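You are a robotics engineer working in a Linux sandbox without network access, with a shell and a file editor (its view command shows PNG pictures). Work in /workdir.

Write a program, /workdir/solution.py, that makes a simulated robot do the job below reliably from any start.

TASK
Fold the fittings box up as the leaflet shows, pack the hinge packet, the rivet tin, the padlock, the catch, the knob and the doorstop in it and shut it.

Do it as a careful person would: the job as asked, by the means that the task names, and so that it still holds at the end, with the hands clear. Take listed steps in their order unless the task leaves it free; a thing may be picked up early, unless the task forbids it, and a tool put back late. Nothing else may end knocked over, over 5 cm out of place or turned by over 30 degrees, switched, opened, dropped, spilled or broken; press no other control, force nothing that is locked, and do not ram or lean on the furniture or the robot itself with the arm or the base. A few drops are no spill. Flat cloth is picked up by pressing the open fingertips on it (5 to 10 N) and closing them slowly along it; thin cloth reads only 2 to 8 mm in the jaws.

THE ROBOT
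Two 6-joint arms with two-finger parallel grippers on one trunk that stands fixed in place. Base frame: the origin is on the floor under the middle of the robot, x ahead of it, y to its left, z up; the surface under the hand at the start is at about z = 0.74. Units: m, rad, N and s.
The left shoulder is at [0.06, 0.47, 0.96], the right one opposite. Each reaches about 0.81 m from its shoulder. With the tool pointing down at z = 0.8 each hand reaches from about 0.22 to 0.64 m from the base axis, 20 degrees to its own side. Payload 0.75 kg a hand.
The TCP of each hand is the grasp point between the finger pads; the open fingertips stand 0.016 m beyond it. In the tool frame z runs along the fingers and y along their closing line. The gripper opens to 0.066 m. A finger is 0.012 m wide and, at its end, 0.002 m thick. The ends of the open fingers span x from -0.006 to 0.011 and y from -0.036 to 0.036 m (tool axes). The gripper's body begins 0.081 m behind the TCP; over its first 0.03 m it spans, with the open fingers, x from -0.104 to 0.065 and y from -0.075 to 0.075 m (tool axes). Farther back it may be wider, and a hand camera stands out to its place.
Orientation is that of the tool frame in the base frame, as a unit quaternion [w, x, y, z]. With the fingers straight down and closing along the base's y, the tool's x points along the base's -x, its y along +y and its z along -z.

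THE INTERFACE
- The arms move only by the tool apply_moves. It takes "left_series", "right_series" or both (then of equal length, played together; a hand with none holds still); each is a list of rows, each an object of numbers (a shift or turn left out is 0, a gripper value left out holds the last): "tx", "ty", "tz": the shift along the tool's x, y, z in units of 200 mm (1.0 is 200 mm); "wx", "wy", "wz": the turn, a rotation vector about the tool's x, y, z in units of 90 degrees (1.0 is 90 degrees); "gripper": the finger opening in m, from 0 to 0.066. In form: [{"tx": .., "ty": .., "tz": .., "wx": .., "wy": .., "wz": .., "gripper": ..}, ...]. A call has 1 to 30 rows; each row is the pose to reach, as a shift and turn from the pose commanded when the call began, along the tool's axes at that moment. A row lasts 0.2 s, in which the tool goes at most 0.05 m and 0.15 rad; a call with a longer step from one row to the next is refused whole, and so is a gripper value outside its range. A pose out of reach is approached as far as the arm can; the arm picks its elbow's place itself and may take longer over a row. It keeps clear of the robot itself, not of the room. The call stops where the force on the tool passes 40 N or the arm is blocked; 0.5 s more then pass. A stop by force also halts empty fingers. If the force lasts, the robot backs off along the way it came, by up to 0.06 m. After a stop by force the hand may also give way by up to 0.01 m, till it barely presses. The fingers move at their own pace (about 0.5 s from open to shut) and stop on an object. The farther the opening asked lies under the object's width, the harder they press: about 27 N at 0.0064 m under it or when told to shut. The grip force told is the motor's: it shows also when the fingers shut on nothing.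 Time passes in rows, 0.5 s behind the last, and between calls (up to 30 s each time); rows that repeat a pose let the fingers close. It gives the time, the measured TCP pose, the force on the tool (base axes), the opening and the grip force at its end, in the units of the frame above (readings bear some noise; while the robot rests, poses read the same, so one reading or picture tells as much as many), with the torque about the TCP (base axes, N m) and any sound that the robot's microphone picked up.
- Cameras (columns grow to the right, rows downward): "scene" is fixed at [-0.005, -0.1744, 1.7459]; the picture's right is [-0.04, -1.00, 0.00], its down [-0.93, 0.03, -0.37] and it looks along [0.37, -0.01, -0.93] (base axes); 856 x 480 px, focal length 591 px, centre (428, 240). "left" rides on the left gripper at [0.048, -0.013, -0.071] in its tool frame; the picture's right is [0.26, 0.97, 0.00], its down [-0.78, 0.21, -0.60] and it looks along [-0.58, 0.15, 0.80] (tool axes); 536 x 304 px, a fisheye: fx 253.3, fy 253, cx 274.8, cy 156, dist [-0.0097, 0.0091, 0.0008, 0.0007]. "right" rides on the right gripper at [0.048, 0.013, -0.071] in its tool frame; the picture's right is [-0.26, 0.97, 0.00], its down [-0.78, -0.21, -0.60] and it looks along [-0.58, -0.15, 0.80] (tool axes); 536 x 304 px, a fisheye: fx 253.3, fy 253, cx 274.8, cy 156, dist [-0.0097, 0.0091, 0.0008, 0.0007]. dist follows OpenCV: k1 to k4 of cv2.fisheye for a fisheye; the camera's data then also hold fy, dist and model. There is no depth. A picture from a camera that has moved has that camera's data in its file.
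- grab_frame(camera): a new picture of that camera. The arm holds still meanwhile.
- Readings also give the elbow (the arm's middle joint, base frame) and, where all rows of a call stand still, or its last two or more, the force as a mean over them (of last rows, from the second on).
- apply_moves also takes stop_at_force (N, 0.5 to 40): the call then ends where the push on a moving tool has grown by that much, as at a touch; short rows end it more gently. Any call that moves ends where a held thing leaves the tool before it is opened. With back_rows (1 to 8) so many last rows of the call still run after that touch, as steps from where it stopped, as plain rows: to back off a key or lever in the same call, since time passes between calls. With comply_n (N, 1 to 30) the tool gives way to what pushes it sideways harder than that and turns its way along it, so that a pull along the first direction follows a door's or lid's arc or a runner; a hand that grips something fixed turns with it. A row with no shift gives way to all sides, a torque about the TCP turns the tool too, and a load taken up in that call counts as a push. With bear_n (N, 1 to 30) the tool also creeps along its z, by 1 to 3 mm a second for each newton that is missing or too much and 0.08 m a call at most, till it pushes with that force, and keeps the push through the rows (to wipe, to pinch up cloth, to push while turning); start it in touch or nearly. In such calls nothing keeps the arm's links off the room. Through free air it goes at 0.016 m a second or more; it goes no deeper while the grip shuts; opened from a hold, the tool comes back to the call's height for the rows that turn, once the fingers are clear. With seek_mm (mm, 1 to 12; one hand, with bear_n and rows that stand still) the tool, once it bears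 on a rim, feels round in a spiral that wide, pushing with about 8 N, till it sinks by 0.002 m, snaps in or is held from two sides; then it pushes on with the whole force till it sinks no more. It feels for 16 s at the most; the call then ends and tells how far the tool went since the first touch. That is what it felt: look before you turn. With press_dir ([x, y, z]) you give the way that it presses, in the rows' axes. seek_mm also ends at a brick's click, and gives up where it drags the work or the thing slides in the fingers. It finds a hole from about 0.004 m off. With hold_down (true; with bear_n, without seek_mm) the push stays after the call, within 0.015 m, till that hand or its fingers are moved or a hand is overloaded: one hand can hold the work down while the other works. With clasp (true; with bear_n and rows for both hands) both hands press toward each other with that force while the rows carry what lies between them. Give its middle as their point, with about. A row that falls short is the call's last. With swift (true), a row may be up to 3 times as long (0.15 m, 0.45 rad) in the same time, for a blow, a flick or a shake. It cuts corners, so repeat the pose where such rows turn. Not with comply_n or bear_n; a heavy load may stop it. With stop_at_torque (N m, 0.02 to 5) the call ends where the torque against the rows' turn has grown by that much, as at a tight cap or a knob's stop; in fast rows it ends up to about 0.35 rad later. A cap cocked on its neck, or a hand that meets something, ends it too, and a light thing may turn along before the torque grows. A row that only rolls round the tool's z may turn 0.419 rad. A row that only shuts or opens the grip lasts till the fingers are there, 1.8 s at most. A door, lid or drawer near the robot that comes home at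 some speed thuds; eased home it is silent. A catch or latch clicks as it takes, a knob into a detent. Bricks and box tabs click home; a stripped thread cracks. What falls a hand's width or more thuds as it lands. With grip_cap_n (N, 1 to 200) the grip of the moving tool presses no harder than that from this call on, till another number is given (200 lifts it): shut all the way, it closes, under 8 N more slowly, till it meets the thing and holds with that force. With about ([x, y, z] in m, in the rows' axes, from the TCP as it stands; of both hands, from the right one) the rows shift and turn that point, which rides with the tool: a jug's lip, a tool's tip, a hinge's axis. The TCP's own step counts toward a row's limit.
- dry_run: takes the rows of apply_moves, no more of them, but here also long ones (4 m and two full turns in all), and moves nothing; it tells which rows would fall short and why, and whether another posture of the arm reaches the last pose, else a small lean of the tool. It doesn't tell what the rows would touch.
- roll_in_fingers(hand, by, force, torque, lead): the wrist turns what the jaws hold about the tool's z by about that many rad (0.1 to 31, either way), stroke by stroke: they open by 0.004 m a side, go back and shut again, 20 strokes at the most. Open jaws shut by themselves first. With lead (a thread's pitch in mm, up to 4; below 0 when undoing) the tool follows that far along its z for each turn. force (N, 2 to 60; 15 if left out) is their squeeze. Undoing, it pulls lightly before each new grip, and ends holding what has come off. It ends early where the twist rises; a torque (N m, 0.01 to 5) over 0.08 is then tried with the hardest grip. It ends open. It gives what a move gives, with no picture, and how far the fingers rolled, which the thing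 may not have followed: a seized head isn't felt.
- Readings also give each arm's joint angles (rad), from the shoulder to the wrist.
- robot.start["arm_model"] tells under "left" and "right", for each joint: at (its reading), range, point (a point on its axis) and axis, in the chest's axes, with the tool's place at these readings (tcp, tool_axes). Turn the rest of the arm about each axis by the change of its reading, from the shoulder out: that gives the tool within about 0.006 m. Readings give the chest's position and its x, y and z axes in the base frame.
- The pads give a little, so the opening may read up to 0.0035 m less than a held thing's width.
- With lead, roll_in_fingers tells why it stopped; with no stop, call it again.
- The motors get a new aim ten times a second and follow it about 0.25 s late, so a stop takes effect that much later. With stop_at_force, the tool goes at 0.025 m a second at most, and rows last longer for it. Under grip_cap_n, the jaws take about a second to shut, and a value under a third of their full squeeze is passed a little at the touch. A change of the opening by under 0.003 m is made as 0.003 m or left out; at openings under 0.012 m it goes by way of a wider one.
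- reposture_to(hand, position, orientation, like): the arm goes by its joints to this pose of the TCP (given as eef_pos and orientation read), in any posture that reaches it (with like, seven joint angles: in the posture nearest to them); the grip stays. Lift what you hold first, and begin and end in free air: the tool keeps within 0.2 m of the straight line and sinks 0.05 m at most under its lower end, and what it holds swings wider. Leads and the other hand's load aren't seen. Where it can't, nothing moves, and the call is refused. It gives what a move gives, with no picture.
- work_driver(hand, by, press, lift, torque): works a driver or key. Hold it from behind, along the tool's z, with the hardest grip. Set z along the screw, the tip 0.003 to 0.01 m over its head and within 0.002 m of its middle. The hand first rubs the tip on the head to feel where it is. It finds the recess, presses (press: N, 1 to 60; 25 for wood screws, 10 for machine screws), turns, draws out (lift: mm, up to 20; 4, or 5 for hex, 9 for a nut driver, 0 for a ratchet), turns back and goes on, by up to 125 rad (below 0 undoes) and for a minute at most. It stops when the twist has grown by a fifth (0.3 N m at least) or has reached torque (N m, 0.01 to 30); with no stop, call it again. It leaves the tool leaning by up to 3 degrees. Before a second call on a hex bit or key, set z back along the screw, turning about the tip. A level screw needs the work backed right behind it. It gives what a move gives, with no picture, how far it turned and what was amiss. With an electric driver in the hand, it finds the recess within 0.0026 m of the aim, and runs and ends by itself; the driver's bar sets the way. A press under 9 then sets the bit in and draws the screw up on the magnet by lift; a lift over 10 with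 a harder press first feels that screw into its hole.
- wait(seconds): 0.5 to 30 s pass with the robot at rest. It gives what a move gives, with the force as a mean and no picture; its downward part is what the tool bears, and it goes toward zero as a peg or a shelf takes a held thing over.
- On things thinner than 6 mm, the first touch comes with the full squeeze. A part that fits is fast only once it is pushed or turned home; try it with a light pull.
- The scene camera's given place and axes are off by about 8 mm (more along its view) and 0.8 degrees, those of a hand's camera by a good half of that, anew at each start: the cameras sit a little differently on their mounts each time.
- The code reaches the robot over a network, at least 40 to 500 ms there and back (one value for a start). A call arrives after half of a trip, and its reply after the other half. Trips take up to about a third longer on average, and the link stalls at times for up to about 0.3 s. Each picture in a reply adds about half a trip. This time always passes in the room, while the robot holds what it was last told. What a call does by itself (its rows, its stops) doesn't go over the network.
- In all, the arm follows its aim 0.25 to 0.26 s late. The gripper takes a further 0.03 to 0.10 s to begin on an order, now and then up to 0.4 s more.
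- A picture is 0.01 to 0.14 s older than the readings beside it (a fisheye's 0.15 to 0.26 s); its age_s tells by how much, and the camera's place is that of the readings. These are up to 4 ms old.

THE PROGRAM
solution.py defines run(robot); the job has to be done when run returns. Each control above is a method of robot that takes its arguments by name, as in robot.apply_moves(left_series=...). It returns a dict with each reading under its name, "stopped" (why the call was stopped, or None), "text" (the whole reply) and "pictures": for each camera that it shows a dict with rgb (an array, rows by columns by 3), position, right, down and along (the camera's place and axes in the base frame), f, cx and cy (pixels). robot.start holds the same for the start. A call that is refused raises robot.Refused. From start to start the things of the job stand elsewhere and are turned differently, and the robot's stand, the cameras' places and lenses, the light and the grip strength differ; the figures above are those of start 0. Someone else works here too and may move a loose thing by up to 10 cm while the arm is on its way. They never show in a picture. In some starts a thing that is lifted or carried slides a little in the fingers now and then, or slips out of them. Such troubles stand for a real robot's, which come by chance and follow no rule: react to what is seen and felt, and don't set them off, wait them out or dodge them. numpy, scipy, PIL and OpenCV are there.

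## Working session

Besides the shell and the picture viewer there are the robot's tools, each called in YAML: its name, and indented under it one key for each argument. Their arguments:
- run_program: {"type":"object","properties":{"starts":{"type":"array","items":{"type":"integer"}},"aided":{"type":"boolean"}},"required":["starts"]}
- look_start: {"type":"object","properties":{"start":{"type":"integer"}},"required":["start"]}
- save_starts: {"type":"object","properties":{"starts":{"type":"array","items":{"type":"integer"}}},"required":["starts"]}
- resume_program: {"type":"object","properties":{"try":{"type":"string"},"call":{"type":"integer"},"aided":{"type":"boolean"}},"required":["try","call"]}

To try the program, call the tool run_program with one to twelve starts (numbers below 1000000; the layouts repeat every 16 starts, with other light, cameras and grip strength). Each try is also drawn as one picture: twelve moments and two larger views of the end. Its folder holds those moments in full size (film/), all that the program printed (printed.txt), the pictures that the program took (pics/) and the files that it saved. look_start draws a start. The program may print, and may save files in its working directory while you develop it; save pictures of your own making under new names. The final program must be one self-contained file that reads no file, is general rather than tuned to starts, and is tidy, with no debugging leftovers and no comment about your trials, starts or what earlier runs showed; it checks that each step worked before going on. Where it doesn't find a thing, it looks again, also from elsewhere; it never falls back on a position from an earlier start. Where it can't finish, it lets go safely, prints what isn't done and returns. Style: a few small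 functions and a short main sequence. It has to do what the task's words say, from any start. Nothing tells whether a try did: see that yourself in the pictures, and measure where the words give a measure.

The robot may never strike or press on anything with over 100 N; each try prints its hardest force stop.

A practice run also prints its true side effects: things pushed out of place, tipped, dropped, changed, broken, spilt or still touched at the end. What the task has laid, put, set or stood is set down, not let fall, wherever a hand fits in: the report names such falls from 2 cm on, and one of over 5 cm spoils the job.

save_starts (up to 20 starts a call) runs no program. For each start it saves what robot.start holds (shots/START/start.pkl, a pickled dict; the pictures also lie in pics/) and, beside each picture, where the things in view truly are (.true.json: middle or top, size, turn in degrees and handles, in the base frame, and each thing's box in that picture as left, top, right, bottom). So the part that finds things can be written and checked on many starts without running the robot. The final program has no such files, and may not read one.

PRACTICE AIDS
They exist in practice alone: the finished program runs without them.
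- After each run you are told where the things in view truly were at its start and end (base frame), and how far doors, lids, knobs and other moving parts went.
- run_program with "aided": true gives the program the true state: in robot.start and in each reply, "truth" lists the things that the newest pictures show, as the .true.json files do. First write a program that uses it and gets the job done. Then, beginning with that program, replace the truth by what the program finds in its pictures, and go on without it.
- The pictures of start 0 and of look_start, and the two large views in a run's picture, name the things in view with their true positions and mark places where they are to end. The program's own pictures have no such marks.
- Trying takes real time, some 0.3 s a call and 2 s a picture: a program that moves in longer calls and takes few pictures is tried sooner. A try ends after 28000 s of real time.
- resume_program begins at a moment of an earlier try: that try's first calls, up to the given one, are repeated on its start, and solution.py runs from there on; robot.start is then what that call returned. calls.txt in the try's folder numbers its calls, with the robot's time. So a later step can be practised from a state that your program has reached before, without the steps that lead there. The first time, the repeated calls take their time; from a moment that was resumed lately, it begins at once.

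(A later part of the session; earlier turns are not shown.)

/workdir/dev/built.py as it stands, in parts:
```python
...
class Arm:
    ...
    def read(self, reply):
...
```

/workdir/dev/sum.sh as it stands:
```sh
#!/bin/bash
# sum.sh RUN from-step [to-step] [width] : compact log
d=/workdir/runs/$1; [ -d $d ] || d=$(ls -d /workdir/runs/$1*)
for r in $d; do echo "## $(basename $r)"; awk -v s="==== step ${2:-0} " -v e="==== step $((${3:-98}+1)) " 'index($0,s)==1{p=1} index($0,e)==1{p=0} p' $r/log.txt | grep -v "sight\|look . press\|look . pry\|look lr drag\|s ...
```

```bash
cd /workdir; dev/sum.sh 092_start1012 4 5 260; dev/sum.sh 092_start1014 2 5 260
```

```text
## 092_start1012
==== step 4 call 243 t546 cpu44 03:44 the front wall
251 t558 state lean0.5 [390 37 0] fs=78 ns=82 ffe=80 nfe=79 fbe=-3 nbe=-11 l[ 6 158 10]e[-2 5 -1]w66F[-11 14 17] r[ 4 -50 5]e[ 0 -1 0]w66F[-2 -1 23]
252 t560 state lean0.8 [390 37 0] fs=78 ns=82 ffe=80 nfe=79 fbe=-3 nbe=-11 l[ 7 158 11]e[0 0 0]w66F[ 3 6 14] r[ 4 -50 5]e[0 0 0]w66F[ 4 2 21]
253 t561 state lean1 [390 37 0] fs=78 ns=82 ffe=80 nfe=79 fbe=-3 nbe=-11 l[ 6 157 11]e[ 0 -2 0]w66F[ 2 8 13] r[ 4 -50 5]e[0 0 0]w66F[ 0 -3 22]
255 t567 state pried [390 36 0] fs=78 ns=82 ffe=80 nfe=79 fbe=-3 nbe=-11 l[ -3 122 74]e[ -9 -22 6]w66F[ 1 0 -7] r[ 4 -49 5]e[0 0 0]w66F[-1 -4 24]
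266 t580 state lean0.5 [390 36 0] fs=78 ns=82 ffe=80 nfe=79 fbe=-3 nbe=-11 l[ 8 156 11]e[-1 3 0]w66F[-9 14 16] r[ 4 -49 5]e[0 0 0]w66F[-2 -5 25]
267 t581 state lean0.8 [390 36 0] fs=78 ns=82 ffe=80 nfe=79 fbe=-3 nbe=-11 l[ 8 155 11]e[ 0 -1 0]w66F[-2 10 10] r[ 4 -49 5]e[0 0 0]w66F[ 4 -3 26]
268 t582 state lean1 [390 36 0] fs=78 ns=82 ffe=80 nfe=79 fbe=-3 nbe=-11 l[ 7 152 11]e[-1 -4 0]w66F[-5 14 14] r[ 4 -49 5]e[0 0 0]w66F[ 6 -2 25]
270 t589 state pried [391 36 0] F=33 T=10 I=9 fs=78 ns=82 ffe=80 nfe=79 fbe=-3 nbe=-11 l[ -1 119 70]e[ -8 -21 2]w66F[ 1 2 -9] r[ 3 -50 5]e[0 0 0]w66F[ 1 -3 23]
279 t609 state bent [391 35 0] F=91 T=8 I=7 fs=77 ns=79 ffe=94 nfe=95 fbe=-3 nbe=-11 l[ 9 36 110]e[ 1 -5 3]w66F[-4 6 3] r[ 3 -49 5]e[0 0 0]w66F[ 0 0 27]
284 t613 look lr bend 0.40 [396 40 0] [ 5. 4.7 -0.2] F=52/51 nbe=-5/-11
289 t633 state bent [391 35 0] F=22 I=8 fs=77 ns=79 ffe=80 nfe=79 fbe=-3 nbe=-11 l[ 10 126 24]e[0 0 2]w8F[ 7 -10 -2] r[ 3 -49 5]e[0 0 0]w66F[-1 1 26]
294 t638 look lr prefold_wall 0.35 [397 39 0] [ 5.8 4.5 -0.1] F=36/34 T=49/47 I=-3/2 nbe=-5/-11
==== step 5 call 294 t638 cpu48 03:46 locking the front wall
299 t649 state 85 [391 35 0] F=78 T=68 I=4 fs=78 ns=79 ffe=91 nfe=90 fbe=-3 nbe=-11 l[12 96 56]e[ 2 4 -3]w66F[-9 7 4] r[ 3 -49 5]e[0 0 0]w66F[ 0 2 27]
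302 t654 state 112 [391 35 0] F=88 I=17 fs=90 ns=90 ffe=90 nfe=90 fbe=-3 nbe=-11 l[17 65 33]e[7 6 0]w48F[-4 4 8] r[ 3 -48 5]e[0 0 0]w66F[-1 2 26]
304 t656 state 160 [391 35 0] F=89 I=62 fs=90 ns=90 ffe=90 nfe=90 fbe=-3 nbe=-11 l[15 70 21]e[5 0 3]w25F[-5 1 6] r[ 3 -48 5]e[0 0 0]w66F[-1 1 26]
307 t660 state low [391 35 0] F=89 I=62 fs=90 ns=90 ffe=90 nfe=90 fbe=-3 nbe=-11 l[13 68 9]e[ 3 1 -1]w33F[-3 3 6] r[ 3 -48 5]e[0 0 0]w66F[-1 0 26]
309 t664 state pinched [389 37 1] F=90 T=70 I=110 fs=89 ns=90 ffe=90 nfe=90 fbe=-3 nbe=-11 l[14 73 11]e[ 1 -5 2]w8F[ 8 -14 -4] r[ 4 -50 6]e[0 1 0]w66F[ 0 2 25]
 !! 312 heard: click, click
314 t673 FAILED stopped in row 2 (left hand): FORCE 40 N ['lock_front:1865', 'seat_tabs:1607', 'move:860', 'play:845'] l[10 80 3]e[0 0 0]w26F[ 0 0 -1] r[ 4 -49 5]e[0 0 0]w66F[-2 -3 2]
323 t694 item hinge packet [ 384 -351 740 184] 0.27 [-0.5 4. 0. -6. ]
323 t694 look S review 0.57 [391 43 1] [2.3 5.5 0.1] T=41/81 I=38/98 ffe=81/90 nfe=79/90
332 t726 look S inspect 0.42 [394 41 1] [ 5.1 4.3 -0. ] F=89/90 T=40/81 I=40/98 ffe=83/90 nfe=83/90
332 t726 look S inspect 0.43 [394 41 1] [ 5. 4.5 -0.1] T=48/81 I=40/98 ffe=84/90 nfe=84/90
332 t726 look S inspect 0.48 [394 41 1] [ 5. 4.4 -0.1] T=44/81 I=126/98 ffe=83/90 nfe=84/90
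332 t726 look S inspect 0.48 [394 41 1] [ 5. 4.4 -0.1] F=89/90 T=44/81 I=127/98 ffe=83/90 nfe=84/90
332 t726 look S inspect 0.48 [394 41 1] [ 5.1 4.4 -0.1] T=41/81 I=129/98 ffe=83/90 nfe=84/90
343 t770 state 112 [390 37 1] F=90 fs=89 ns=90 ffe=90 nfe=90 fbe=-3 nbe=-11 l[ 8 75 17]e[ 1 8 -3]w31F[-4 4 2] r[ 1 -48 6]e[-1 -1 -1]w66F[-1 0 25]
345 t772 state 160 [390 37 1] F=90 fs=89 ns=90 ffe=90 nfe=90 fbe=-3 nbe=-11 l[ 9 77 16]e[ 2 7 -2]w24F[-10 10 3] r[ 1 -48 6]e[-1 -1 -1]w66F[-2 1 25]
348 t776 state low [390 37 1] F=90 fs=89 ns=90 ffe=90 nfe=90 fbe=-3 nbe=-10 l[ 5 69 8]e[-2 1 -2]w33F[-8 8 5] r[ 1 -48 6]e[-1 -1 -1]w66F[-1 0 26]
350 t780 state pinched [389 38 1] F=90 fs=89 ns=90 ffe=90 nfe=90 fbe=-3 nbe=-10 l[ 5 73 9]e[-3 -7 0]w8F[ 12 -16 -6] r[ 1 -48 6]e[-1 0 -1]w66F[ 0 4 25]
356 t791 state low [388 39 2] F=90 fs=89 ns=90 ffe=90 nfe=90 fbe=-3 nbe=-10 l[ 9 72 11]e[-1 -1 0]w18F[ 0 0 -7] r[ 1 -48 5]e[-2 0 -1]w66F[ 0 3 25]
358 t795 state pinched [387 39 2] F=90 fs=89 ns=90 ffe=90 nfe=90 fbe=-3 nbe=-10 l[10 73 13]e[-2 -6 1]w8F[ 12 -17 -7] r[ 2 -48 6]e[-2 0 -1]w66F[ 1 3 24]
## 092_start1014
==== step 2 call 153 t337 cpu39 03:37 the side walls
166 t363 state lean0.5 [424 70 -2] l[113 17 6]e[4 5 0]w66F[18 -6 3] r[-8 2 5]e[ 0 -1 0]w40F[-3 2 22]
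167 t365 state lean0.8 [424 70 -2] l[108 18 7]e[-5 1 1]w66F[18 -6 7] r[-8 2 5]e[0 0 0]w40F[-3 5 22]
168 t366 state lean1 [424 70 -2] l[107 20 7]e[-1 2 0]w66F[ 30 -12 2] r[-8 3 6]e[0 1 0]w41F[-1 6 23]
170 t372 state pried [423 71 -1] fs=12 l[68 -5 35]e[-34 -20 1]w66F[ 8 -4 0] r[-8 3 6]e[-2 1 1]w40F[-2 5 22]
177 t388 state bent [421 70 -1] fs=144 ffe=-20 fbe=-20 l[49 14 31]e[4 3 5]w30F[ 6 -1 12] r[-8 2 5]e[-3 0 0]w40F[ 1 4 21]
183 t393 look lr bend 0.45 [412 70 1] [-9.1 -0.1 1.6] fs=81/84 ffe=-11/-7 fbe=-6/-7
191 t407 state lean0.5 [419 67 -1] fs=84 ffe=-7 fbe=-7 l[-124 16 5]e[-4 3 0]w66F[-13 10 18] r[-9 3 6]e[-3 -2 0]w39F[ 1 0 21]
192 t408 state lean0.8 [419 66 -1] fs=84 ffe=-7 fbe=-7 l[-122 17 5]e[2 0 0]w66F[-10 0 16] r[-10 3 6]e[-2 -1 0]w38F[19 17 17]
193 t410 state lean1 [419 66 -1] fs=84 ffe=-7 fbe=-7 l[-121 17 6]e[0 0 1]w66F[-15 5 21] r[-13 1 6]e[-2 -2 0]w38F[15 10 19]
195 t415 state pried [420 64 -1] fs=84 ns=29 ffe=-7 fbe=-7 l[-116 17 31]e[ 0 -2 -2]w66F[-16 2 -5] r[-13 2 6]e[-1 -3 0]w38F[11 7 20]
205 t434 state bent [420 64 -1] fs=84 ns=146 ffe=-7 nfe=-28 fbe=-7 nbe=-28 l[-57 12 31]e[3 0 2]w30F[-7 8 12] r[-12 1 6]e[ 0 -4 0]w40F[ 1 2 24]
211 t439 look lr bend 0.40 [414 58 -1] [-11.1 -2.6 0.7] ns=86/86 ffe=-12/-7 nfe=-5/-12 nbe=-5/-12
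==== step 3 call 211 t439 cpu43 03:40 the front ears
240 t489 look l fold_ear 0.45 [395 43 0] [-7.8 1.1 -0.2] nfe=-12/-12 nbe=-5/-12
243 t503 state bent [403 42 0] fs=84 ns=84 ffe=-7 nfe=140 fbe=-7 nbe=-12 l[-77 30 24]e[-4 -5 -2]w12F[-1 3 2] r[ -9 -49 5]e[ 0 -2 -1]w66F[ 1 3 22]
247 t507 look lr fold_ear 0.45 [396 45 0] [-6.9 2.8 0.3] nfe=82/83 nbe=-5/-12
252 t515 look l fold_ear 0.47 [396 43 0] [-7.3 1.5 -0.2] ffe=-5/-7 nbe=-5/-12
255 t528 state bent [402 41 0] fs=80 ns=83 ffe=138 nfe=83 fbe=-7 nbe=-12 l[64 32 31]e[ 3 -3 3]w12F[-8 8 2] r[ -8 -49 5]e[ 0 -2 -1]w66F[ 0 2 23]
259 t532 look lr fold_ear 0.45 [397 43 0] [-5.2 2.2 0.1] ffe=80/81 nbe=-5/-12
==== step 4 call 259 t532 cpu48 03:43 the front wall
267 t543 state lean0.5 [402 41 0] fs=79 ns=83 ffe=81 nfe=83 fbe=-7 nbe=-12 l[ 0 155 11]e[1 3 0]w66F[-8 11 16] r[ -8 -50 5]e[ 0 -1 0]w65F[ 2 3 18]
268 t544 state lean0.8 [402 41 0] fs=79 ns=83 ffe=81 nfe=83 fbe=-7 nbe=-12 l[ 0 154 11]e[ 0 -1 0]w66F[-4 10 15] r[ -8 -49 5]e[0 0 0]w66F[ 3 1 20]
269 t545 state lean1 [402 41 0] fs=79 ns=83 ffe=81 nfe=83 fbe=-7 nbe=-12 l[ 0 151 12]e[ 0 -3 1]w66F[-6 12 14] r[ -8 -49 5]e[0 0 0]w66F[-1 -4 21]
271 t551 state pried [403 40 -1] fs=79 ns=83 ffe=81 nfe=82 fbe=-6 nbe=-12 l[-13 113 74]e[-10 -26 7]w66F[ 1 0 -6] r[ -8 -49 5]e[0 0 0]w66F[ 2 -1 23]
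282 t562 state lean0.5 [403 40 -1] fs=79 ns=83 ffe=81 nfe=82 fbe=-6 nbe=-12 l[ -1 155 11]e[1 4 0]w66F[-2 9 12] r[ -8 -50 5]e[0 0 0]w66F[ 0 -1 21]
283 t563 state lean0.8 [403 40 -1] fs=79 ns=83 ffe=81 nfe=82 fbe=-6 nbe=-12 l[ -2 153 12]e[ 0 -2 1]w66F[-4 10 10] r[ -8 -49 5]e[0 0 0]w66F[ 2 -2 23]
284 t564 state lean1 [403 40 -1] fs=79 ns=83 ffe=81 nfe=82 fbe=-6 nbe=-12 l[ -3 150 12]e[-1 -4 1]w66F[-2 12 15] r[ -8 -49 5]e[0 0 0]w66F[ 0 -3 19]
286 t570 state pried [403 39 -1] fs=79 ns=83 ffe=81 nfe=82 fbe=-6 nbe=-12 l[-15 112 73]e[-13 -27 5]w66F[ 0 0 -7] r[ -8 -49 5]e[0 0 0]w66F[ 1 -3 23]
297 t581 state lean0.5 [403 39 -1] fs=79 ns=83 ffe=81 nfe=82 fbe=-6 nbe=-12 l[ 1 155 11]e[2 4 0]w66F[-3 10 15] r[ -8 -49 5]e[ 0 -1 0]w66F[-3 -2 22]
298 t582 state lean0.8 [403 39 -1] fs=79 ns=83 ffe=81 nfe=82 fbe=-6 nbe=-12 l[ 1 155 11]e[0 0 0]w66F[-9 14 16] r[ -8 -49 5]e[0 0 0]w65F[-2 0 20]
299 t583 state lean1 [403 39 -1] fs=79 ns=83 ffe=81 nfe=82 fbe=-6 nbe=-12 l[ 1 154 11]e[ 0 -1 1]w66F[-8 13 14] r[ -8 -49 5]e[0 0 0]w65F[ 2 0 20]
301 t589 state pried [404 37 -2] fs=79 ns=83 ffe=81 nfe=82 fbe=-6 nbe=-12 l[-10 120 72]e[ -7 -22 4]w66F[ 1 0 -8] r[ -9 -49 5]e[ 0 -1 0]w66F[-2 -3 23]
312 t600 state lean0.5 [404 37 -2] fs=79 ns=83 ffe=81 nfe=82 fbe=-6 nbe=-12 l[ -4 156 11]e[0 4 0]w66F[-7 11 18] r[ -8 -49 5]e[ 0 -1 0]w65F[ 1 -1 20]
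313 t601 state lean0.8 [404 37 -2] fs=79 ns=83 ffe=81 nfe=82 fbe=-6 nbe=-12 l[ -4 156 11]e[0 0 0]w66F[ 1 7 16] r[ -9 -49 5]e[0 0 0]w65F[ 1 1 18]
314 t602 state lean1 [403 37 -2] fs=79 ns=83 ffe=81 nfe=82 fbe=-6 nbe=-12 l[ -3 154 11]e[ 0 -1 0]w66F[ 1 7 14] r[ -8 -49 5]e[0 0 0]w65F[-2 -3 18]
316 t607 state pried [404 36 -2] fs=79 ns=83 ffe=81 nfe=82 fbe=-6 nbe=-12 l[-14 117 71]e[-11 -24 4]w66F[ 0 -1 -8] r[ -9 -49 5]e[0 0 0]w66F[ 1 0 22]
327 t618 state lean0.5 [404 36 -2] fs=79 ns=83 ffe=81 nfe=82 fbe=-6 nbe=-12 l[ 0 155 11]e[2 4 0]w66F[-10 12 16] r[ -9 -49 4]e[0 0 0]w65F[-2 0 19]
328 t620 state lean0.8 [404 36 -2] fs=79 ns=83 ffe=81 nfe=82 fbe=-6 nbe=-12 l[ 0 153 11]e[ 0 -2 0]w66F[-1 9 18] r[ -9 -49 4]e[0 0 0]w65F[-3 -3 20]
329 t621 state lean1 [404 36 -2] fs=79 ns=83 ffe=81 nfe=82 fbe=-6 nbe=-12 l[ 0 152 11]e[ 0 -2 1]w66F[-4 13 16] r[ -9 -49 4]e[0 0 0]w65F[-1 -4 19]
331 t626 state pried [404 35 -3] fs=79 ns=83 ffe=81 nfe=82 fbe=-6 nbe=-12 l[-16 111 72]e[-14 -28 5]w66F[ 0 -1 -8] r[ -8 -49 5]e[0 0 0]w66F[ 1 -3 22]
341 t636 state lean0.5 [404 34 -3] fs=79 ns=83 ffe=81 nfe=82 fbe=-6 nbe=-12 l[ -1 155 11]e[1 4 0]w66F[-8 13 19] r[ -8 -49 4]e[ 0 -1 0]w65F[ 2 3 18]
342 t638 state lean0.8 [404 34 -3] fs=79 ns=83 ffe=81 nfe=82 fbe=-6 nbe=-12 l[ -1 155 11]e[0 0 0]w66F[-6 8 13] r[ -8 -49 4]e[0 0 0]w65F[ 5 4 18]
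343 t639 state lean1 [404 34 -3] fs=79 ns=83 ffe=81 nfe=82 fbe=-6 nbe=-12 l[ -1 153 12]e[ 1 -2 1]w66F[ 1 8 13] r[ -8 -49 4]e[0 0 0]w66F[ 5 2 18]
345 t644 state pried [404 33 -3] fs=79 ns=83 ffe=81 nfe=82 fbe=-6 nbe=-12 l[-11 117 73]e[-10 -23 5]w66F[ 0 -1 -8] r[ -8 -48 4]e[0 0 0]w66F[ 0 -1 23]
356 t655 state lean0.5 [404 33 -3] fs=79 ns=83 ffe=80 nfe=82 fbe=-6 nbe=-12 l[ -2 155 11]e[1 5 0]w66F[-7 12 14] r[ -8 -49 4]e[ 0 -1 0]w65F[ 1 1 19]
357 t656 state lean0.8 [404 33 -3] fs=79 ns=83 ffe=80 nfe=82 fbe=-6 nbe=-12 l[ -2 153 11]e[ 0 -2 0]w66F[1 6 9] r[ -8 -49 4]e[0 0 0]w66F[ 1 0 21]
358 t658 state lean1 [404 33 -3] fs=79 ns=83 ffe=80 nfe=82 fbe=-6 nbe=-12 l[ -2 151 11]e[-1 -2 0]w66F[-3 11 12] r[ -8 -49 4]e[0 0 0]w66F[ 2 -1 21]
360 t663 state pried [404 32 -3] fs=79 ns=83 ffe=80 nfe=82 fbe=-6 nbe=-12 l[-12 113 73]e[-11 -25 5]w66F[ 0 -1 -8] r[ -8 -48 4]e[0 0 0]w66F[ 2 2 19]
371 t674 state lean0.5 [404 32 -3] fs=79 ns=83 ffe=80 nfe=82 fbe=-6 nbe=-12 l[ -3 154 11]e[-1 3 0]w66F[-4 12 17] r[ -9 -49 4]e[0 0 0]w66F[ 0 0 20]
372 t676 state lean0.8 [404 32 -3] fs=79 ns=83 ffe=80 nfe=82 fbe=-6 nbe=-12 l[ -2 153 11]e[ 1 -1 1]w66F[ 2 10 16] r[ -9 -49 4]e[0 0 0]w66F[ 2 0 19]
373 t676 state lean1 [404 32 -3] fs=79 ns=83 ffe=80 nfe=82 fbe=-6 nbe=-12 l[ -2 152 11]e[ 0 -1 0]w66F[-3 8 5] r[ -9 -49 4]e[0 0 0]w66F[ 3 -1 20]
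375 t682 state pried [404 31 -3] fs=79 ns=83 ffe=80 nfe=82 fbe=-6 nbe=-12 l[-16 112 71]e[-14 -27 4]w66F[ 1 -1 -7] r[ -9 -48 4]e[0 0 0]w66F[ 0 -2 21]
385 t692 state lean0.5 [404 31 -3] fs=79 ns=83 ffe=80 nfe=82 fbe=-6 nbe=-12 l[ -1 154 11]e[1 3 0]w66F[-1 9 15] r[ -9 -48 4]e[0 0 0]w65F[ 2 3 17]
386 t694 state lean0.8 [404 31 -3] fs=79 ns=83 ffe=80 nfe=82 fbe=-6 nbe=-12 l[ 0 154 11]e[ 0 -1 1]w66F[-3 9 12] r[ -9 -48 4]e[0 0 0]w66F[ 6 5 18]
387 t694 state lean1 [404 31 -3] fs=79 ns=83 ffe=80 nfe=82 fbe=-6 nbe=-12 l[ -1 151 11]e[-1 -2 0]w66F[-4 11 9] r[ -9 -48 4]e[0 0 0]w65F[ 7 3 18]
389 t700 state pried [404 30 -4] fs=79 ns=83 ffe=80 nfe=82 fbe=-6 nbe=-12 l[-13 115 72]e[-10 -24 5]w66F[ 4 -3 -7] r[ -8 -48 4]e[ 0 -1 0]w66F[ 3 0 20]
399 t710 state lean0.5 [404 30 -4] fs=79 ns=83 ffe=80 nfe=82 fbe=-6 nbe=-12 l[ -4 155 11]e[0 4 0]w66F[-8 13 18] r[ -8 -49 4]e[ 0 -1 0]w65F[-1 -1 19]
400 t712 state lean0.8 [404 30 -4] fs=79 ns=83 ffe=80 nfe=82 fbe=-6 nbe=-12 l[ -3 152 12]e[ 0 -3 1]w66F[ 2 8 13] r[ -8 -49 4]e[0 0 0]w66F[ 7 4 19]
401 t713 state lean1 [404 30 -4] fs=79 ns=83 ffe=80 nfe=82 fbe=-6 nbe=-12 l[ -4 148 12]e[-1 -3 1]w66F[-5 12 10] r[ -9 -49 4]e[0 0 0]w66F[ 2 -3 19]
403 t718 state pried [404 29 -5] fs=79 ns=83 ffe=80 nfe=82 fbe=-6 nbe=-12 l[-18 110 72]e[-13 -27 4]w66F[-1 0 -7] r[ -8 -49 4]e[ 0 -1 0]w66F[ 5 1 20]
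406 t720 FAILED the front does not stay up ['fold_front:1858', 'fold:1489'] l[ -6 150 76]e[0 0 1]w66F[ 9 -7 -5] r[ -8 -49 4]e[ 0 -1 0]w66F[ 2 4 20]
415 t739 look S review 0.56 [397 30 -4] [-6.3 2.7 0.1]
424 t763 look S inspect 0.52 [397 30 -4] [-6.1 2.9 -0.1] F=-0/1
457 t820 state lean0.5 [399 36 -1] fs=79 ns=83 ffe=80 nfe=82 fbe=-6 nbe=-12 l[ 0 155 11]e[2 4 0]w66F[-8 13 17] r[ -7 -50 5]e[0 0 0]w66F[ 3 3 20]
458 t821 state lean0.8 [399 36 -1] fs=79 ns=83 ffe=80 nfe=82 fbe=-6 nbe=-12 l[ 0 153 11]e[ 0 -1 0]w66F[-2 9 15] r[ -7 -50 5]e[0 0 0]w66F[ 0 -1 20]
459 t822 state lean1 [399 36 -1] fs=79 ns=83 ffe=80 nfe=82 fbe=-6 nbe=-12 l[ -1 151 11]e[-1 -2 0]w66F[-2 6 3] r[ -7 -50 5]e[0 0 0]w66F[-2 -4 22]
461 t828 state pried [399 35 -2] fs=79 ns=83 ffe=80 nfe=82 fbe=-6 nbe=-12 l[-11 115 73]e[ -9 -23 6]w66F[ 0 0 -8] r[ -6 -50 5]e[0 0 0]w66F[ 3 1 21]
470 t837 state lean0.5 [399 35 -2] fs=79 ns=83 ffe=80 nfe=82 fbe=-6 nbe=-12 l[ 0 154 11]e[3 4 0]w66F[-4 12 16] r[ -6 -51 5]e[ 0 -1 0]w66F[ 1 0 21]
471 t838 state lean0.8 [399 35 -2] fs=79 ns=83 ffe=80 nfe=82 fbe=-6 nbe=-12 l[ 0 154 11]e[0 0 0]w66F[-9 14 15] r[ -6 -50 5]e[0 0 0]w65F[-2 -2 20]
472 t839 state lean1 [399 35 -2] fs=79 ns=83 ffe=80 nfe=82 fbe=-6 nbe=-12 l[ 0 153 12]e[ 0 -2 1]w66F[-5 12 14] r[ -6 -50 5]e[0 0 0]w65F[-2 -4 20]
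474 t845 state pried [400 33 -2] fs=79 ns=83 ffe=80 nfe=82 fbe=-6 nbe=-12 l[-12 116 71]e[-11 -24 4]w66F[ 2 0 -8] r[ -7 -49 5]e[ 0 -1 0]w66F[ 1 -1 22]
485 t856 state lean0.5 [400 33 -2] fs=79 ns=83 ffe=80 nfe=82 fbe=-6 nbe=-12 l[ 1 154 11]e[3 3 1]w66F[ 0 7 13] r[ -7 -50 5]e[0 0 0]w66F[-2 -2 22]
486 t857 state lean0.8 [400 33 -2] fs=79 ns=83 ffe=80 nfe=82 fbe=-6 nbe=-12 l[ 1 154 11]e[0 0 1]w66F[-8 12 13] r[ -7 -50 5]e[0 0 0]w66F[-2 -2 21]
487 t858 state lean1 [400 33 -2] fs=79 ns=83 ffe=80 nfe=82 fbe=-6 nbe=-12 l[ 1 151 11]e[ 0 -3 1]w66F[-7 13 14] r[ -7 -49 5]e[0 0 0]w66F[ 3 -1 22]
489 t864 state pried [400 32 -3] fs=79 ns=83 ffe=80 nfe=82 fbe=-6 nbe=-12 l[-12 116 73]e[-10 -24 5]w66F[ 1 0 -8] r[ -6 -49 5]e[0 0 0]w66F[-1 -3 22]
499 t874 state lean0.5 [400 32 -3] fs=79 ns=83 ffe=80 nfe=82 fbe=-6 nbe=-12 l[ -4 156 11]e[0 5 0]w66F[-9 14 16] r[ -6 -50 5]e[ 0 -1 0]w66F[-1 -3 23]
500 t875 state lean0.8 [400 32 -3] fs=79 ns=83 ffe=80 nfe=82 fbe=-6 nbe=-12 l[ -4 154 11]e[ 0 -2 0]w66F[ 2 6 14] r[ -6 -50 5]e[0 0 0]w66F[-1 -2 21]
501 t876 state lean1 [400 32 -3] fs=79 ns=83 ffe=80 nfe=82 fbe=-6 nbe=-12 l[ -4 152 11]e[ 0 -2 1]w66F[-2 10 14] r[ -6 -49 5]e[0 0 0]w66F[ 6 2 20]
503 t882 state pried [401 31 -3] fs=79 ns=83 ffe=80 nfe=82 fbe=-6 nbe=-12 l[-16 114 73]e[-12 -25 5]w66F[ 1 0 -8] r[ -7 -49 5]e[0 0 0]w66F[ 0 -1 20]
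512 t891 state lean0.5 [401 31 -3] fs=79 ns=83 ffe=80 nfe=82 fbe=-6 nbe=-12 l[ -2 154 11]e[0 3 0]w66F[-8 12 13] r[ -7 -50 4]e[0 0 0]w65F[ 1 0 20]
513 t892 state lean0.8 [401 31 -3] fs=79 ns=83 ffe=80 nfe=82 fbe=-6 nbe=-12 l[ -3 151 11]e[-1 -3 0]w66F[0 8 9] r[ -7 -50 4]e[0 0 0]w66F[ 0 -2 21]
514 t893 state lean1 [401 31 -3] fs=79 ns=83 ffe=80 nfe=82 fbe=-6 nbe=-12 l[ -4 149 12]e[ 0 -2 1]w66F[-2 12 9] r[ -7 -50 4]e[0 0 0]w66F[ 1 -2 20]
516 t899 state pried [401 30 -4] F=33 T=10 I=9 fs=79 ns=83 ffe=80 nfe=82 fbe=-6 nbe=-12 l[-13 115 71]e[ -8 -21 3]w66F[ 3 1 -9] r[ -6 -49 5]e[ 0 -1 0]w66F[ 3 -1 20]
524 t916 state bent [401 30 -4] F=91 T=7 I=6 fs=78 ns=81 ffe=91 nfe=82 fbe=-6 nbe=-12 l[ -2 35 108]e[ 1 -3 2]w66F[-5 8 2] r[ -6 -50 5]e[ 0 -1 0]w66F[-1 1 23]
529 t920 look lr bend 0.39 [395 32 -3] [-6.5 2.4 0.6] F=52/51
534 t937 state bent [401 30 -4] F=18 I=14 fs=78 ns=81 ffe=81 nfe=83 fbe=-6 nbe=-12 l[ -4 124 21]e[ 0 1 -1]w8F[ 3 -1 6] r[ -6 -50 5]e[ 0 -1 0]w66F[ 0 1 23]
539 t941 look lr prefold_wall 0.34 [395 32 -3] [-5.8 2.2 0.8] F=33/32 T=49/46 I=-2/3
==== step 5 call 539 t941 cpu71 03:54 locking the front wall
544 t951 state 85 [401 30 -4] F=74 T=70 I=7 fs=78 ns=81 ffe=87 nfe=86 fbe=-6 nbe=-12 l[-3 94 57]e[ 0 5 -2]w66F[-6 7 6] r[ -6 -50 5]e[ 0 -1 0]w66F[-1 0 23]
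547 t954 state 112 [401 30 -4] F=86 I=24 fs=90 ns=81 ffe=90 nfe=91 fbe=-6 nbe=-12 l[ 3 63 35]e[6 7 3]w48F[-6 7 10] r[ -6 -50 5]e[ 0 -1 0]w66F[ 0 0 23]
549 t956 state 160 [401 30 -4] F=89 I=62 fs=90 ns=81 ffe=90 nfe=90 fbe=-6 nbe=-12 l[ 2 67 22]e[4 1 4]w25F[-5 3 6] r[ -6 -50 5]e[ 0 -1 0]w66F[ 0 1 23]
552 t959 state low [401 30 -4] F=89 I=60 fs=90 ns=81 ffe=90 nfe=90 fbe=-6 nbe=-12 l[-2 64 9]e[ 0 0 -1]w33F[-5 6 5] r[ -6 -50 5]e[ 0 -1 0]w66F[ 0 0 23]
554 t963 state pinched [400 30 -3] F=90 T=70 I=110 fs=89 ns=81 ffe=90 nfe=90 fbe=-6 nbe=-12 l[-2 72 11]e[-1 -6 1]w8F[ 9 -17 -3] r[ -7 -49 5]e[-1 -1 0]w66F[-1 2 23]
 !! 557 heard: click, click
```

```bash
cd /workdir; python3 - <<'E'
import re,glob
for f in sorted(glob.glob('runs/08[4-9]*/log.txt')+glob.glob('runs/09*/log.txt')):
    t=open(f).read()
    parts=re.split(r'==== step (\d+) ',t)
    d={int(parts[i]):parts[i+1] for i in range(1,len(parts),2)}
    if 4 in d:
        print(f.split('/')[1],[ (k,d[k].count('state pried')) for k in (2,4,6) if k in d], 'FAILED' in d.get(5,''), d.get(5,'').count('state low'), d.get(5,'').count('click'))
E
```

```text
085_start1000 [(2, 2), (4, 1), (6, 1)] False 4 2
085_start1004 [(2, 2), (4, 2), (6, 1)] False 3 2
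085_start48 [(2, 2), (4, 6), (6, 2)] False 2 2
085_start49 [(2, 2), (4, 2), (6, 1)] False 1 2
085_start51 [(2, 2), (4, 4), (6, 1)] False 2 2
085_start53 [(2, 2), (4, 1), (6, 1)] False 1 2
085_start55 [(2, 2), (4, 2), (6, 3)] False 2 2
085_start58 [(2, 2), (4, 4), (6, 2)] False 1 2
085_start61 [(2, 2), (4, 2), (6, 3)] False 3 2
085_start62 [(2, 2), (4, 2), (6, 1)] False 2 2
085_start63 [(2, 2), (4, 1)] True 0 1
088_start64 [(2, 2), (4, 2), (6, 1)] False 2 2
088_start66 [(2, 2), (4, 3), (6, 1)] False 2 2
088_start67 [(2, 2), (4, 2), (6, 1)] False 2 2
088_start69 [(2, 2), (4, 2), (6, 1)] False 2 2
089_start63 [(2, 2), (4, 2), (6, 2)] False 1 2
089_start72 [(2, 2), (4, 1), (6, 2)] False 1 2
089_start75 [(2, 2), (4, 2), (6, 2)] False 3 2
089_start76 [(2, 2), (4, 2), (6, 1)] False 2 2
089_start77 [(2, 2), (4, 2), (6, 1)] False 1 2
089_start78 [(2, 2), (4, 3), (6, 2)] False 1 2
089_start79 [(2, 2), (4, 6), (6, 1)] False 1 2
089_start80 [(2, 2), (4, 2), (6, 1)] False 2 2
089_start81 [(2, 2), (4, 3)] True 4 1
089_start82 [(2, 2), (4, 4), (6, 1)] False 2 2
089_start83 [(2, 2), (4, 2), (6, 1)] False 2 2
089_start84 [(2, 2), (4, 2), (6, 1)] False 3 2
090_start63 [(2, 2), (4, 4), (6, 1)] True 2 2
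090_start72 [(2, 2), (4, 2), (6, 2)] True 3 2
090_start76 [(2, 3), (4, 3), (6, 1)] False 3 2
090_start81 [(2, 2), (4, 1), (6, 1)] False 4 2
090_start85 [(2, 2), (4, 2), (6, 2)] False 1 2
090_start86 [(2, 2), (4, 4), (6, 2)] False 2 2
090_start87 [(2, 2), (4, 4), (6, 2)] False 1 2
090_start88 [(2, 2), (4, 2), (6, 2)] False 2 2
090_start89 [(2, 2), (4, 2), (6, 2)] False 1 2
090_start90 [(2, 2), (4, 1), (6, 1)] True 2 2
090_start91 [(2, 2), (4, 2), (6, 1)] False 2 2
090_start92 [(2, 2), (4, 2), (6, 2)] False 4 2
092_start1012 [(2, 3), (4, 2), (6, 0)] True 3 2
092_start1014 [(2, 2), (4, 15), (6, 0)] False 1 2
```

```bash
cd /workdir; awk '/==== step 4 /{p=1} /==== step 5/{p=0} p' runs/092_start1014/log.txt | grep -v lean0 | sed -E 's/(fs|ns|ffe|nfe|fbe|nbe)=-?[0-9]+ //g' | head -24 | cut -c1-200; echo; awk '/==== step 4 /{p=1} /==== step 5/{p=0} p' runs/092_start1014/log.txt | sed -E 's/(fs|ns|ffe|nfe|fbe|nbe)=-?[0-9]+ //g' | tail -14 | cut -c1-200; cat src/b_box.py
```

```text
==== step 4 call 259 t532 cpu48 03:43 the front wall
265 t540 look l pry 0.51 [396  44   0] [-6.1  2.6 -0.3] nbe=-5/-12
269 t545 state lean1 [402  41   0] l[  0 151  12]e[ 0 -3  1]w66F[-6 12 14] r[ -8 -49   5]e[0 0 0]w66F[-1 -4 21]
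270 t548 state 20 [403  40  -1] F=11 T=12 I=11 l[ -1 140  52]e[ 2 -9  4]w66F[ 2  6 -5] r[ -8 -49   5]e[ 0 -1  0]w66F[-1 -4 23]
271 t551 state pried [403  40  -1] l[-13 113  74]e[-10 -26   7]w66F[ 1  0 -6] r[ -8 -49   5]e[0 0 0]w66F[ 2 -1 23]
274 t553 look l pry 0.47 [396  42  -1] [-7.2  2.3  0.4] F=1/1 nbe=-5/-12
280 t558 look l pry 0.51 [397  42  -1] [-6.   1.9  0.4] nbe=-5/-12
284 t564 state lean1 [403  40  -1] l[ -3 150  12]e[-1 -4  1]w66F[-2 12 15] r[ -8 -49   5]e[0 0 0]w66F[ 0 -3 19]
285 t567 state 20 [403  39  -1] F=9 T=13 I=12 l[ -1 140  51]e[ 0 -8  4]w66F[ 0  9 -6] r[ -8 -49   5]e[ 0 -1  0]w66F[-1 -4 21]
286 t570 state pried [403  39  -1] l[-15 112  73]e[-13 -27   5]w66F[ 0  0 -7] r[ -8 -49   5]e[0 0 0]w66F[ 1 -3 23]
289 t571 look l pry 0.47 [396  41  -1] [-6.9  2.4  0.2] F=0/1 nbe=-5/-12
295 t577 look l pry 0.49 [397  42  -1] [-5.9  2.6  0.1] nbe=-5/-12
299 t583 state lean1 [403  39  -1] l[  1 154  11]e[ 0 -1  1]w66F[-8 13 14] r[ -8 -49   5]e[0 0 0]w65F[ 2  0 20]
300 t586 state 20 [404  37  -2] l[ -8 126  53]e[ -6 -25   5]w66F[ 1 -1 -8] r[ -8 -49   5]e[ 0 -1  0]w66F[-1 -2 21]
301 t589 state pried [404  37  -2] l[-10 120  72]e[ -7 -22   4]w66F[ 1  0 -8] r[ -9 -49   5]e[ 0 -1  0]w66F[-2 -3 23]
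304 t590 look l pry 0.49 [397  40  -1] [-7.4  2.8  0.6] F=1/-0 nbe=-5/-12
310 t596 look l pry 0.49 [397  40  -1] [-6.7  3.   0.5] nbe=-5/-12
314 t602 state lean1 [403  37  -2] l[ -3 154  11]e[ 0 -1  0]w66F[ 1  7 14] r[ -8 -49   5]e[0 0 0]w65F[-2 -3 18]
315 t605 state 20 [404  36  -2] l[-12 125  54]e[ -8 -26   7]w66F[ 1  0 -7] r[ -9 -49   5]e[0 0 0]w66F[ 0 -4 20]
316 t607 state pried [404  36  -2] l[-14 117  71]e[-11 -24   4]w66F[ 0 -1 -8] r[ -9 -49   5]e[0 0 0]w66F[ 1  0 22]
319 t609 look l pry 0.48 [397  38  -2] [-7.3  2.5  0.1] F=0/-0 nbe=-5/-12
325 t615 look l pry 0.52 [398  38  -2] [-6.2  2.3  0.1] nbe=-5/-12
329 t621 state lean1 [404  36  -2] l[  0 152  11]e[ 0 -2  1]w66F[-4 13 16] r[ -9 -49   4]e[0 0 0]w65F[-1 -4 19]
330 t624 state 20 [404  35  -3] F=11 T=13 I=12 l[ -1 139  53]e[ 1 -9  5]w66F[ 0  9 -4] r[ -8 -49   5]e[0 0 0]w66F[ 1 -5 23]

502 t879 state 20 [401  31  -3] F=12 T=12 I=11 l[ -4 140  53]e[ 1 -9  6]w66F[ 1  8 -6] r[ -7 -49   5]e[0 0 0]w66F[ 1 -2 21]
503 t882 state pried [401  31  -3] l[-16 114  73]e[-12 -25   5]w66F[ 1  0 -8] r[ -7 -49   5]e[0 0 0]w66F[ 0 -1 20]
506 t884 look l pry 0.49 [393  34  -3] [-8.   3.   0.2] F=1/1
510 t888 look l pry 0.50 [395  34  -3] [-6.3  2.7  0.1]
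512 t891 state lean0.5 [401  31  -3] l[ -2 154  11]e[0 3 0]w66F[-8 12 13] r[ -7 -50   4]e[0 0 0]w65F[ 1  0 20]
513 t892 state lean0.8 [401  31  -3] l[ -3 151  11]e[-1 -3  0]w66F[0 8 9] r[ -7 -50   4]e[0 0 0]w66F[ 0 -2 21]
514 t893 state lean1 [401  31  -3] l[ -4 149  12]e[ 0 -2  1]w66F[-2 12  9] r[ -7 -50   4]e[0 0 0]w66F[ 1 -2 20]
515 t896 state 20 [401  30  -4] F=17 T=13 I=12 l[ -6 132  56]e[  0 -14   8]w66F[ 1  6 -5] r[ -6 -49   5]e[ 0 -1  0]w66F[ 2 -3 22]
516 t899 state pried [401  30  -4] F=33 T=10 I=9 l[-13 115  71]e[ -8 -21   3]w66F[ 3  1 -9] r[ -6 -49   5]e[ 0 -1  0]w66F[ 3 -1 20]
519 t901 look l pry 0.50 [393  33  -3] [-7.8  2.8  0.5] F=12/12
524 t916 state bent [401  30  -4] F=91 T=7 I=6 l[ -2  35 108]e[ 1 -3  2]w66F[-5  8  2] r[ -6 -50   5]e[ 0 -1  0]w66F[-1  1 23]
529 t920 look lr bend 0.39 [395  32  -3] [-6.5  2.4  0.6] F=52/51
534 t937 state bent [401  30  -4] F=18 T=81 I=14 l[ -4 124  21]e[ 0  1 -1]w8F[ 3 -1  6] r[ -6 -50   5]e[ 0 -1  0]w66F[ 0  1 23]
539 t941 look lr prefold_wall 0.34 [395  32  -3] [-5.8  2.2  0.8] F=33/32 T=49/46 I=-2/3
# ---------------------------------------------------------------- the box

Panel = namedtuple('Panel', 'parent hinge axis outline')
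SKIN = 1.5  # half the card's thickness; the hinges lie half way through it


def mirrored(points, su=1, sv=1):
    return np.array(points, float)[::su * sv] * (su, sv)


def symmetric(*half):
    return np.vstack([half, mirrored(half, -1)])


def make_panels():
    """The blank's panels, each after its parent, with counter-clockwise outlines."""
    panels = {
        'base': Panel(None, (0, 0), (1, 0), symmetric((96.4, -74.1), (96.4, 74.1))),
        'front': Panel('base', (0, 74.1), (1, 0), symmetric((97.7, 74.1), (97.7, 125.2))),
        'top': Panel('front', (0, 125.2), (1, 0), symmetric((93.7, 125.2), (93.7, 131.9))),
        'inner': Panel('top', (0, 131.9), (1, 0),
                       symmetric((93.7, 131.9), (90.8, 180), (71, 180), (69, 183), (38, 183), (36, 180))),
        'back': Panel('base', (0, -74.1), (-1, 0), symmetric((96.3, -125), (96.3, -74.1))),
        'lid': Panel('back', (0, -125), (-1, 0), symmetric((92.3, -263.3), (92.3, -125))),
        'flap': Panel('lid', (0, -263.3), (-1, 0), symmetric((75.7, -306.1), (87.7, -263.3)))}
    side = [(96.4, -70.7), (147.8, -70.7), (147.8, 70.7), (96.4, 70.7)]
    ear = [(99.4, 70.7), (145.9, 70.7), (145.9, 110), (136, 129.7), (99.4, 129.7)]
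    wing = [(92.3, -131), (92.3, -257), (135.5, -241), (135.5, -178), (121, -152.5), (112, -142.5), (101, -134)]
    for s, name in ((1, 'far'), (-1, 'near')):
        panels[name + ' side'] = Panel('base', (96.4 * s, 0), (0, -s), mirrored(side, s))
        panels[name + ' front ear'] = Panel(name + ' side', (0, 70.7), (1, 0), mirrored(ear, s))
        panels[name + ' back ear'] = Panel(name + ' side', (0, -70.7), (-1, 0), mirrored(ear, s, -1))
        panels[name + ' wing'] = Panel('lid', (92.3 * s, 0), (0, -s), mirrored(wing, s))
    return panels


PANELS = make_panels()
INDEX = {name: i for i, name in enumerate(PANELS)}
SLOTS = [mirrored([(35, 65.2), (35, 69.7), (71, 69.7), (71, 65.2)], s) for s in (1, -1)]


def sample_borders(step=4):
    """Points on the panels' borders: place, direction, panel, and the hinge there (0 at a cut edge)."""
    rows = []
    for i, outline in [*enumerate(p.outline for p in PANELS.values()), *((0, slot) for slot in SLOTS)]:
        for a, b in zip(outline, np.roll(outline, -1, 0)):
            n, t = int(norm(b - a) / step), unit(b - a)
            points = a + np.outer((np.arange(n) + 0.5) / max(n, 1), b - a)
            hinge = np.zeros(n)
            for k, other in enumerate(PANELS.values()):
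                hinge[inside(other.outline, points + 0.3 * vec(t[1], -t[0])) & (k != i)] = max(i, k)
            rows += [(*p, 0, *t, 0, i, h) for p, h in zip(points, hinge) if n > 1]
    rows = np.array(rows)
    return rows[:, :3], rows[:, 3:6], rows[:, 6].astype(int), rows[:, 7].astype(int)


BORDER, BORDER_DIR, BORDER_PANEL, BORDER_HINGE = sample_borders()
RIM, OUTLINE, FLUTES = range(3)  # edges in a picture: a face ends, the card ends, or its cut edge is in view
GRID = vec(*product(range(-145, 150, 10), range(-303, 190, 10), [0]))
FACE_PANEL, FACE = zip(*((i, point) for i, p in enumerate(PANELS.values()) for point in GRID[inside(p.outline, GRID)]))


def hinges_of(scan):
    """The hinges that a scan names. Those that move together share one key."""
    return [str(name) for key in scan for name in np.atleast_1d(key)]


class Box:
    """Where the box lies, and how far each of its hinges is bent."""

    def __init__(self, x, y, yaw=0, angles=None):
        self.place, self.angles = vec(x, y, yaw), dict(angles or {})

    @property
    def axes(self):
        return yawed(self.place[2])

    def point(self, p):
        return vec(*self.place[:2], BENCH) + np.asarray(p, float) @ self.axes.T

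    def local(self, p):
        return (p - vec(*self.place[:2], BENCH)) @ self.axes

    def angle(self, name):
        return self.angles.get(name, 0) if isinstance(name, str) else [*map(self.angle, name)]

    def bent(self, angles):
        return Box(*self.place, {**self.angles, **angles})

    def variants(self, scan):
        """The box at each combination of the angles to try for some hinges."""
        options = [[*angles] or [self.angle(key)] for key, angles in scan.items()]
        return [self.bent(dict(zip(hinges_of(scan), np.hstack([[], *angles])))) for angles in product(*options)]

    def frames(self):
        """Each panel's axes and origin in the box's frame."""
        R, t = [np.eye(3)], [UP * SKIN]
        for name, panel in list(PANELS.items())[1:]:
            turn = rotation(vec(*panel.axis, 0) * np.radians(self.angle(name)))
            hinge, k = vec(*panel.hinge, 0), INDEX[panel.parent]
            R.append(R[k] @ turn)
            t.append(t[k] + R[k] @ (hinge - turn @ hinge))
        return np.array(R), np.array(t)

    def on(self, panel, p, angles):
        """Where a point of the flat blank gets to with its panel at these angles, and that panel's axes."""
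        R, t = self.bent(angles).frames()
        return R[INDEX[panel]] @ vec(*p) + t[INDEX[panel]], R[INDEX[panel]]

    def carry(self, panels, points):
        R, t = self.frames()
        return self.point(np.einsum('nij,nj->ni', R[panels], points) + t[panels])

    def faces(self):
        return self.carry([*FACE_PANEL], vec(*FACE))

    def surface(self):
        return np.vstack([self.carry(BORDER_PANEL, BORDER), self.faces()])

    def edges(self, eye):
        """The border points that an eye sees: their numbers, their places on the panels, and their kinds."""
        R, t = self.frames()
        eye = self.local(eye)
        eyes = np.einsum('kji,kj->ki', R, eye - t)
        sight = unit(eyes[BORDER_PANEL] - BORDER)
        outward = np.cross(BORDER_DIR, UP)
        away = unit(np.cross(BORDER_DIR, sight)) * np.sign(sight[:, 2:])
        sharp = np.abs([90] + [self.angle(name) for name in list(PANELS)[1:]])[BORDER_HINGE] > 35
        facing = (outward * sight).sum(1) * (BORDER_HINGE == 0) * (R[BORDER_PANEL, 2, 2] < 0.97)
        width = facing / norm(eyes[BORDER_PANEL] - BORDER, axis=1) * 2 * SKIN
        found = []
        for kind, shown, face, probe in ((RIM, sharp & (abs(sight[:, 2]) > 0.12), np.sign(sight[:, 2]), -outward),
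                                         (OUTLINE, sharp, np.sign(away[:, 2]), away),
                                         (FLUTES, width > 0.009, 0 * width, outward)):
            ids = np.flatnonzero(shown)
            places, panel = BORDER[ids] + np.outer(face[ids] * SKIN, UP), BORDER_PANEL[ids]
            probes = np.einsum('nij,nj->ni', R[panel], places + probe[ids]) + t[panel]
            clear = np.ones(len(ids), bool)
            for k, other in enumerate(PANELS.values()):
                p, level = (probes - t[k]) @ R[k], SKIN * np.sign(eyes[k, 2])
                behind = (p[:, 2] - level) * np.sign(level) < -0.5
                hits = p + (eyes[k] - p) * ((level - p[:, 2]) / (eyes[k, 2] - p[:, 2] + 1e-9))[:, None]
                backdrop = (kind == OUTLINE) & (abs(p[:, 2]) < abs(eyes[k, 2]))
                test = np.flatnonzero(clear & (panel != k) & (behind | backdrop))
                clear[test[inside(other.outline, hits[test])]] = False
            found.append((ids[clear], places[clear], np.full(clear.sum(), kind)))
        return [np.concatenate(part) for part in zip(*found)]
```

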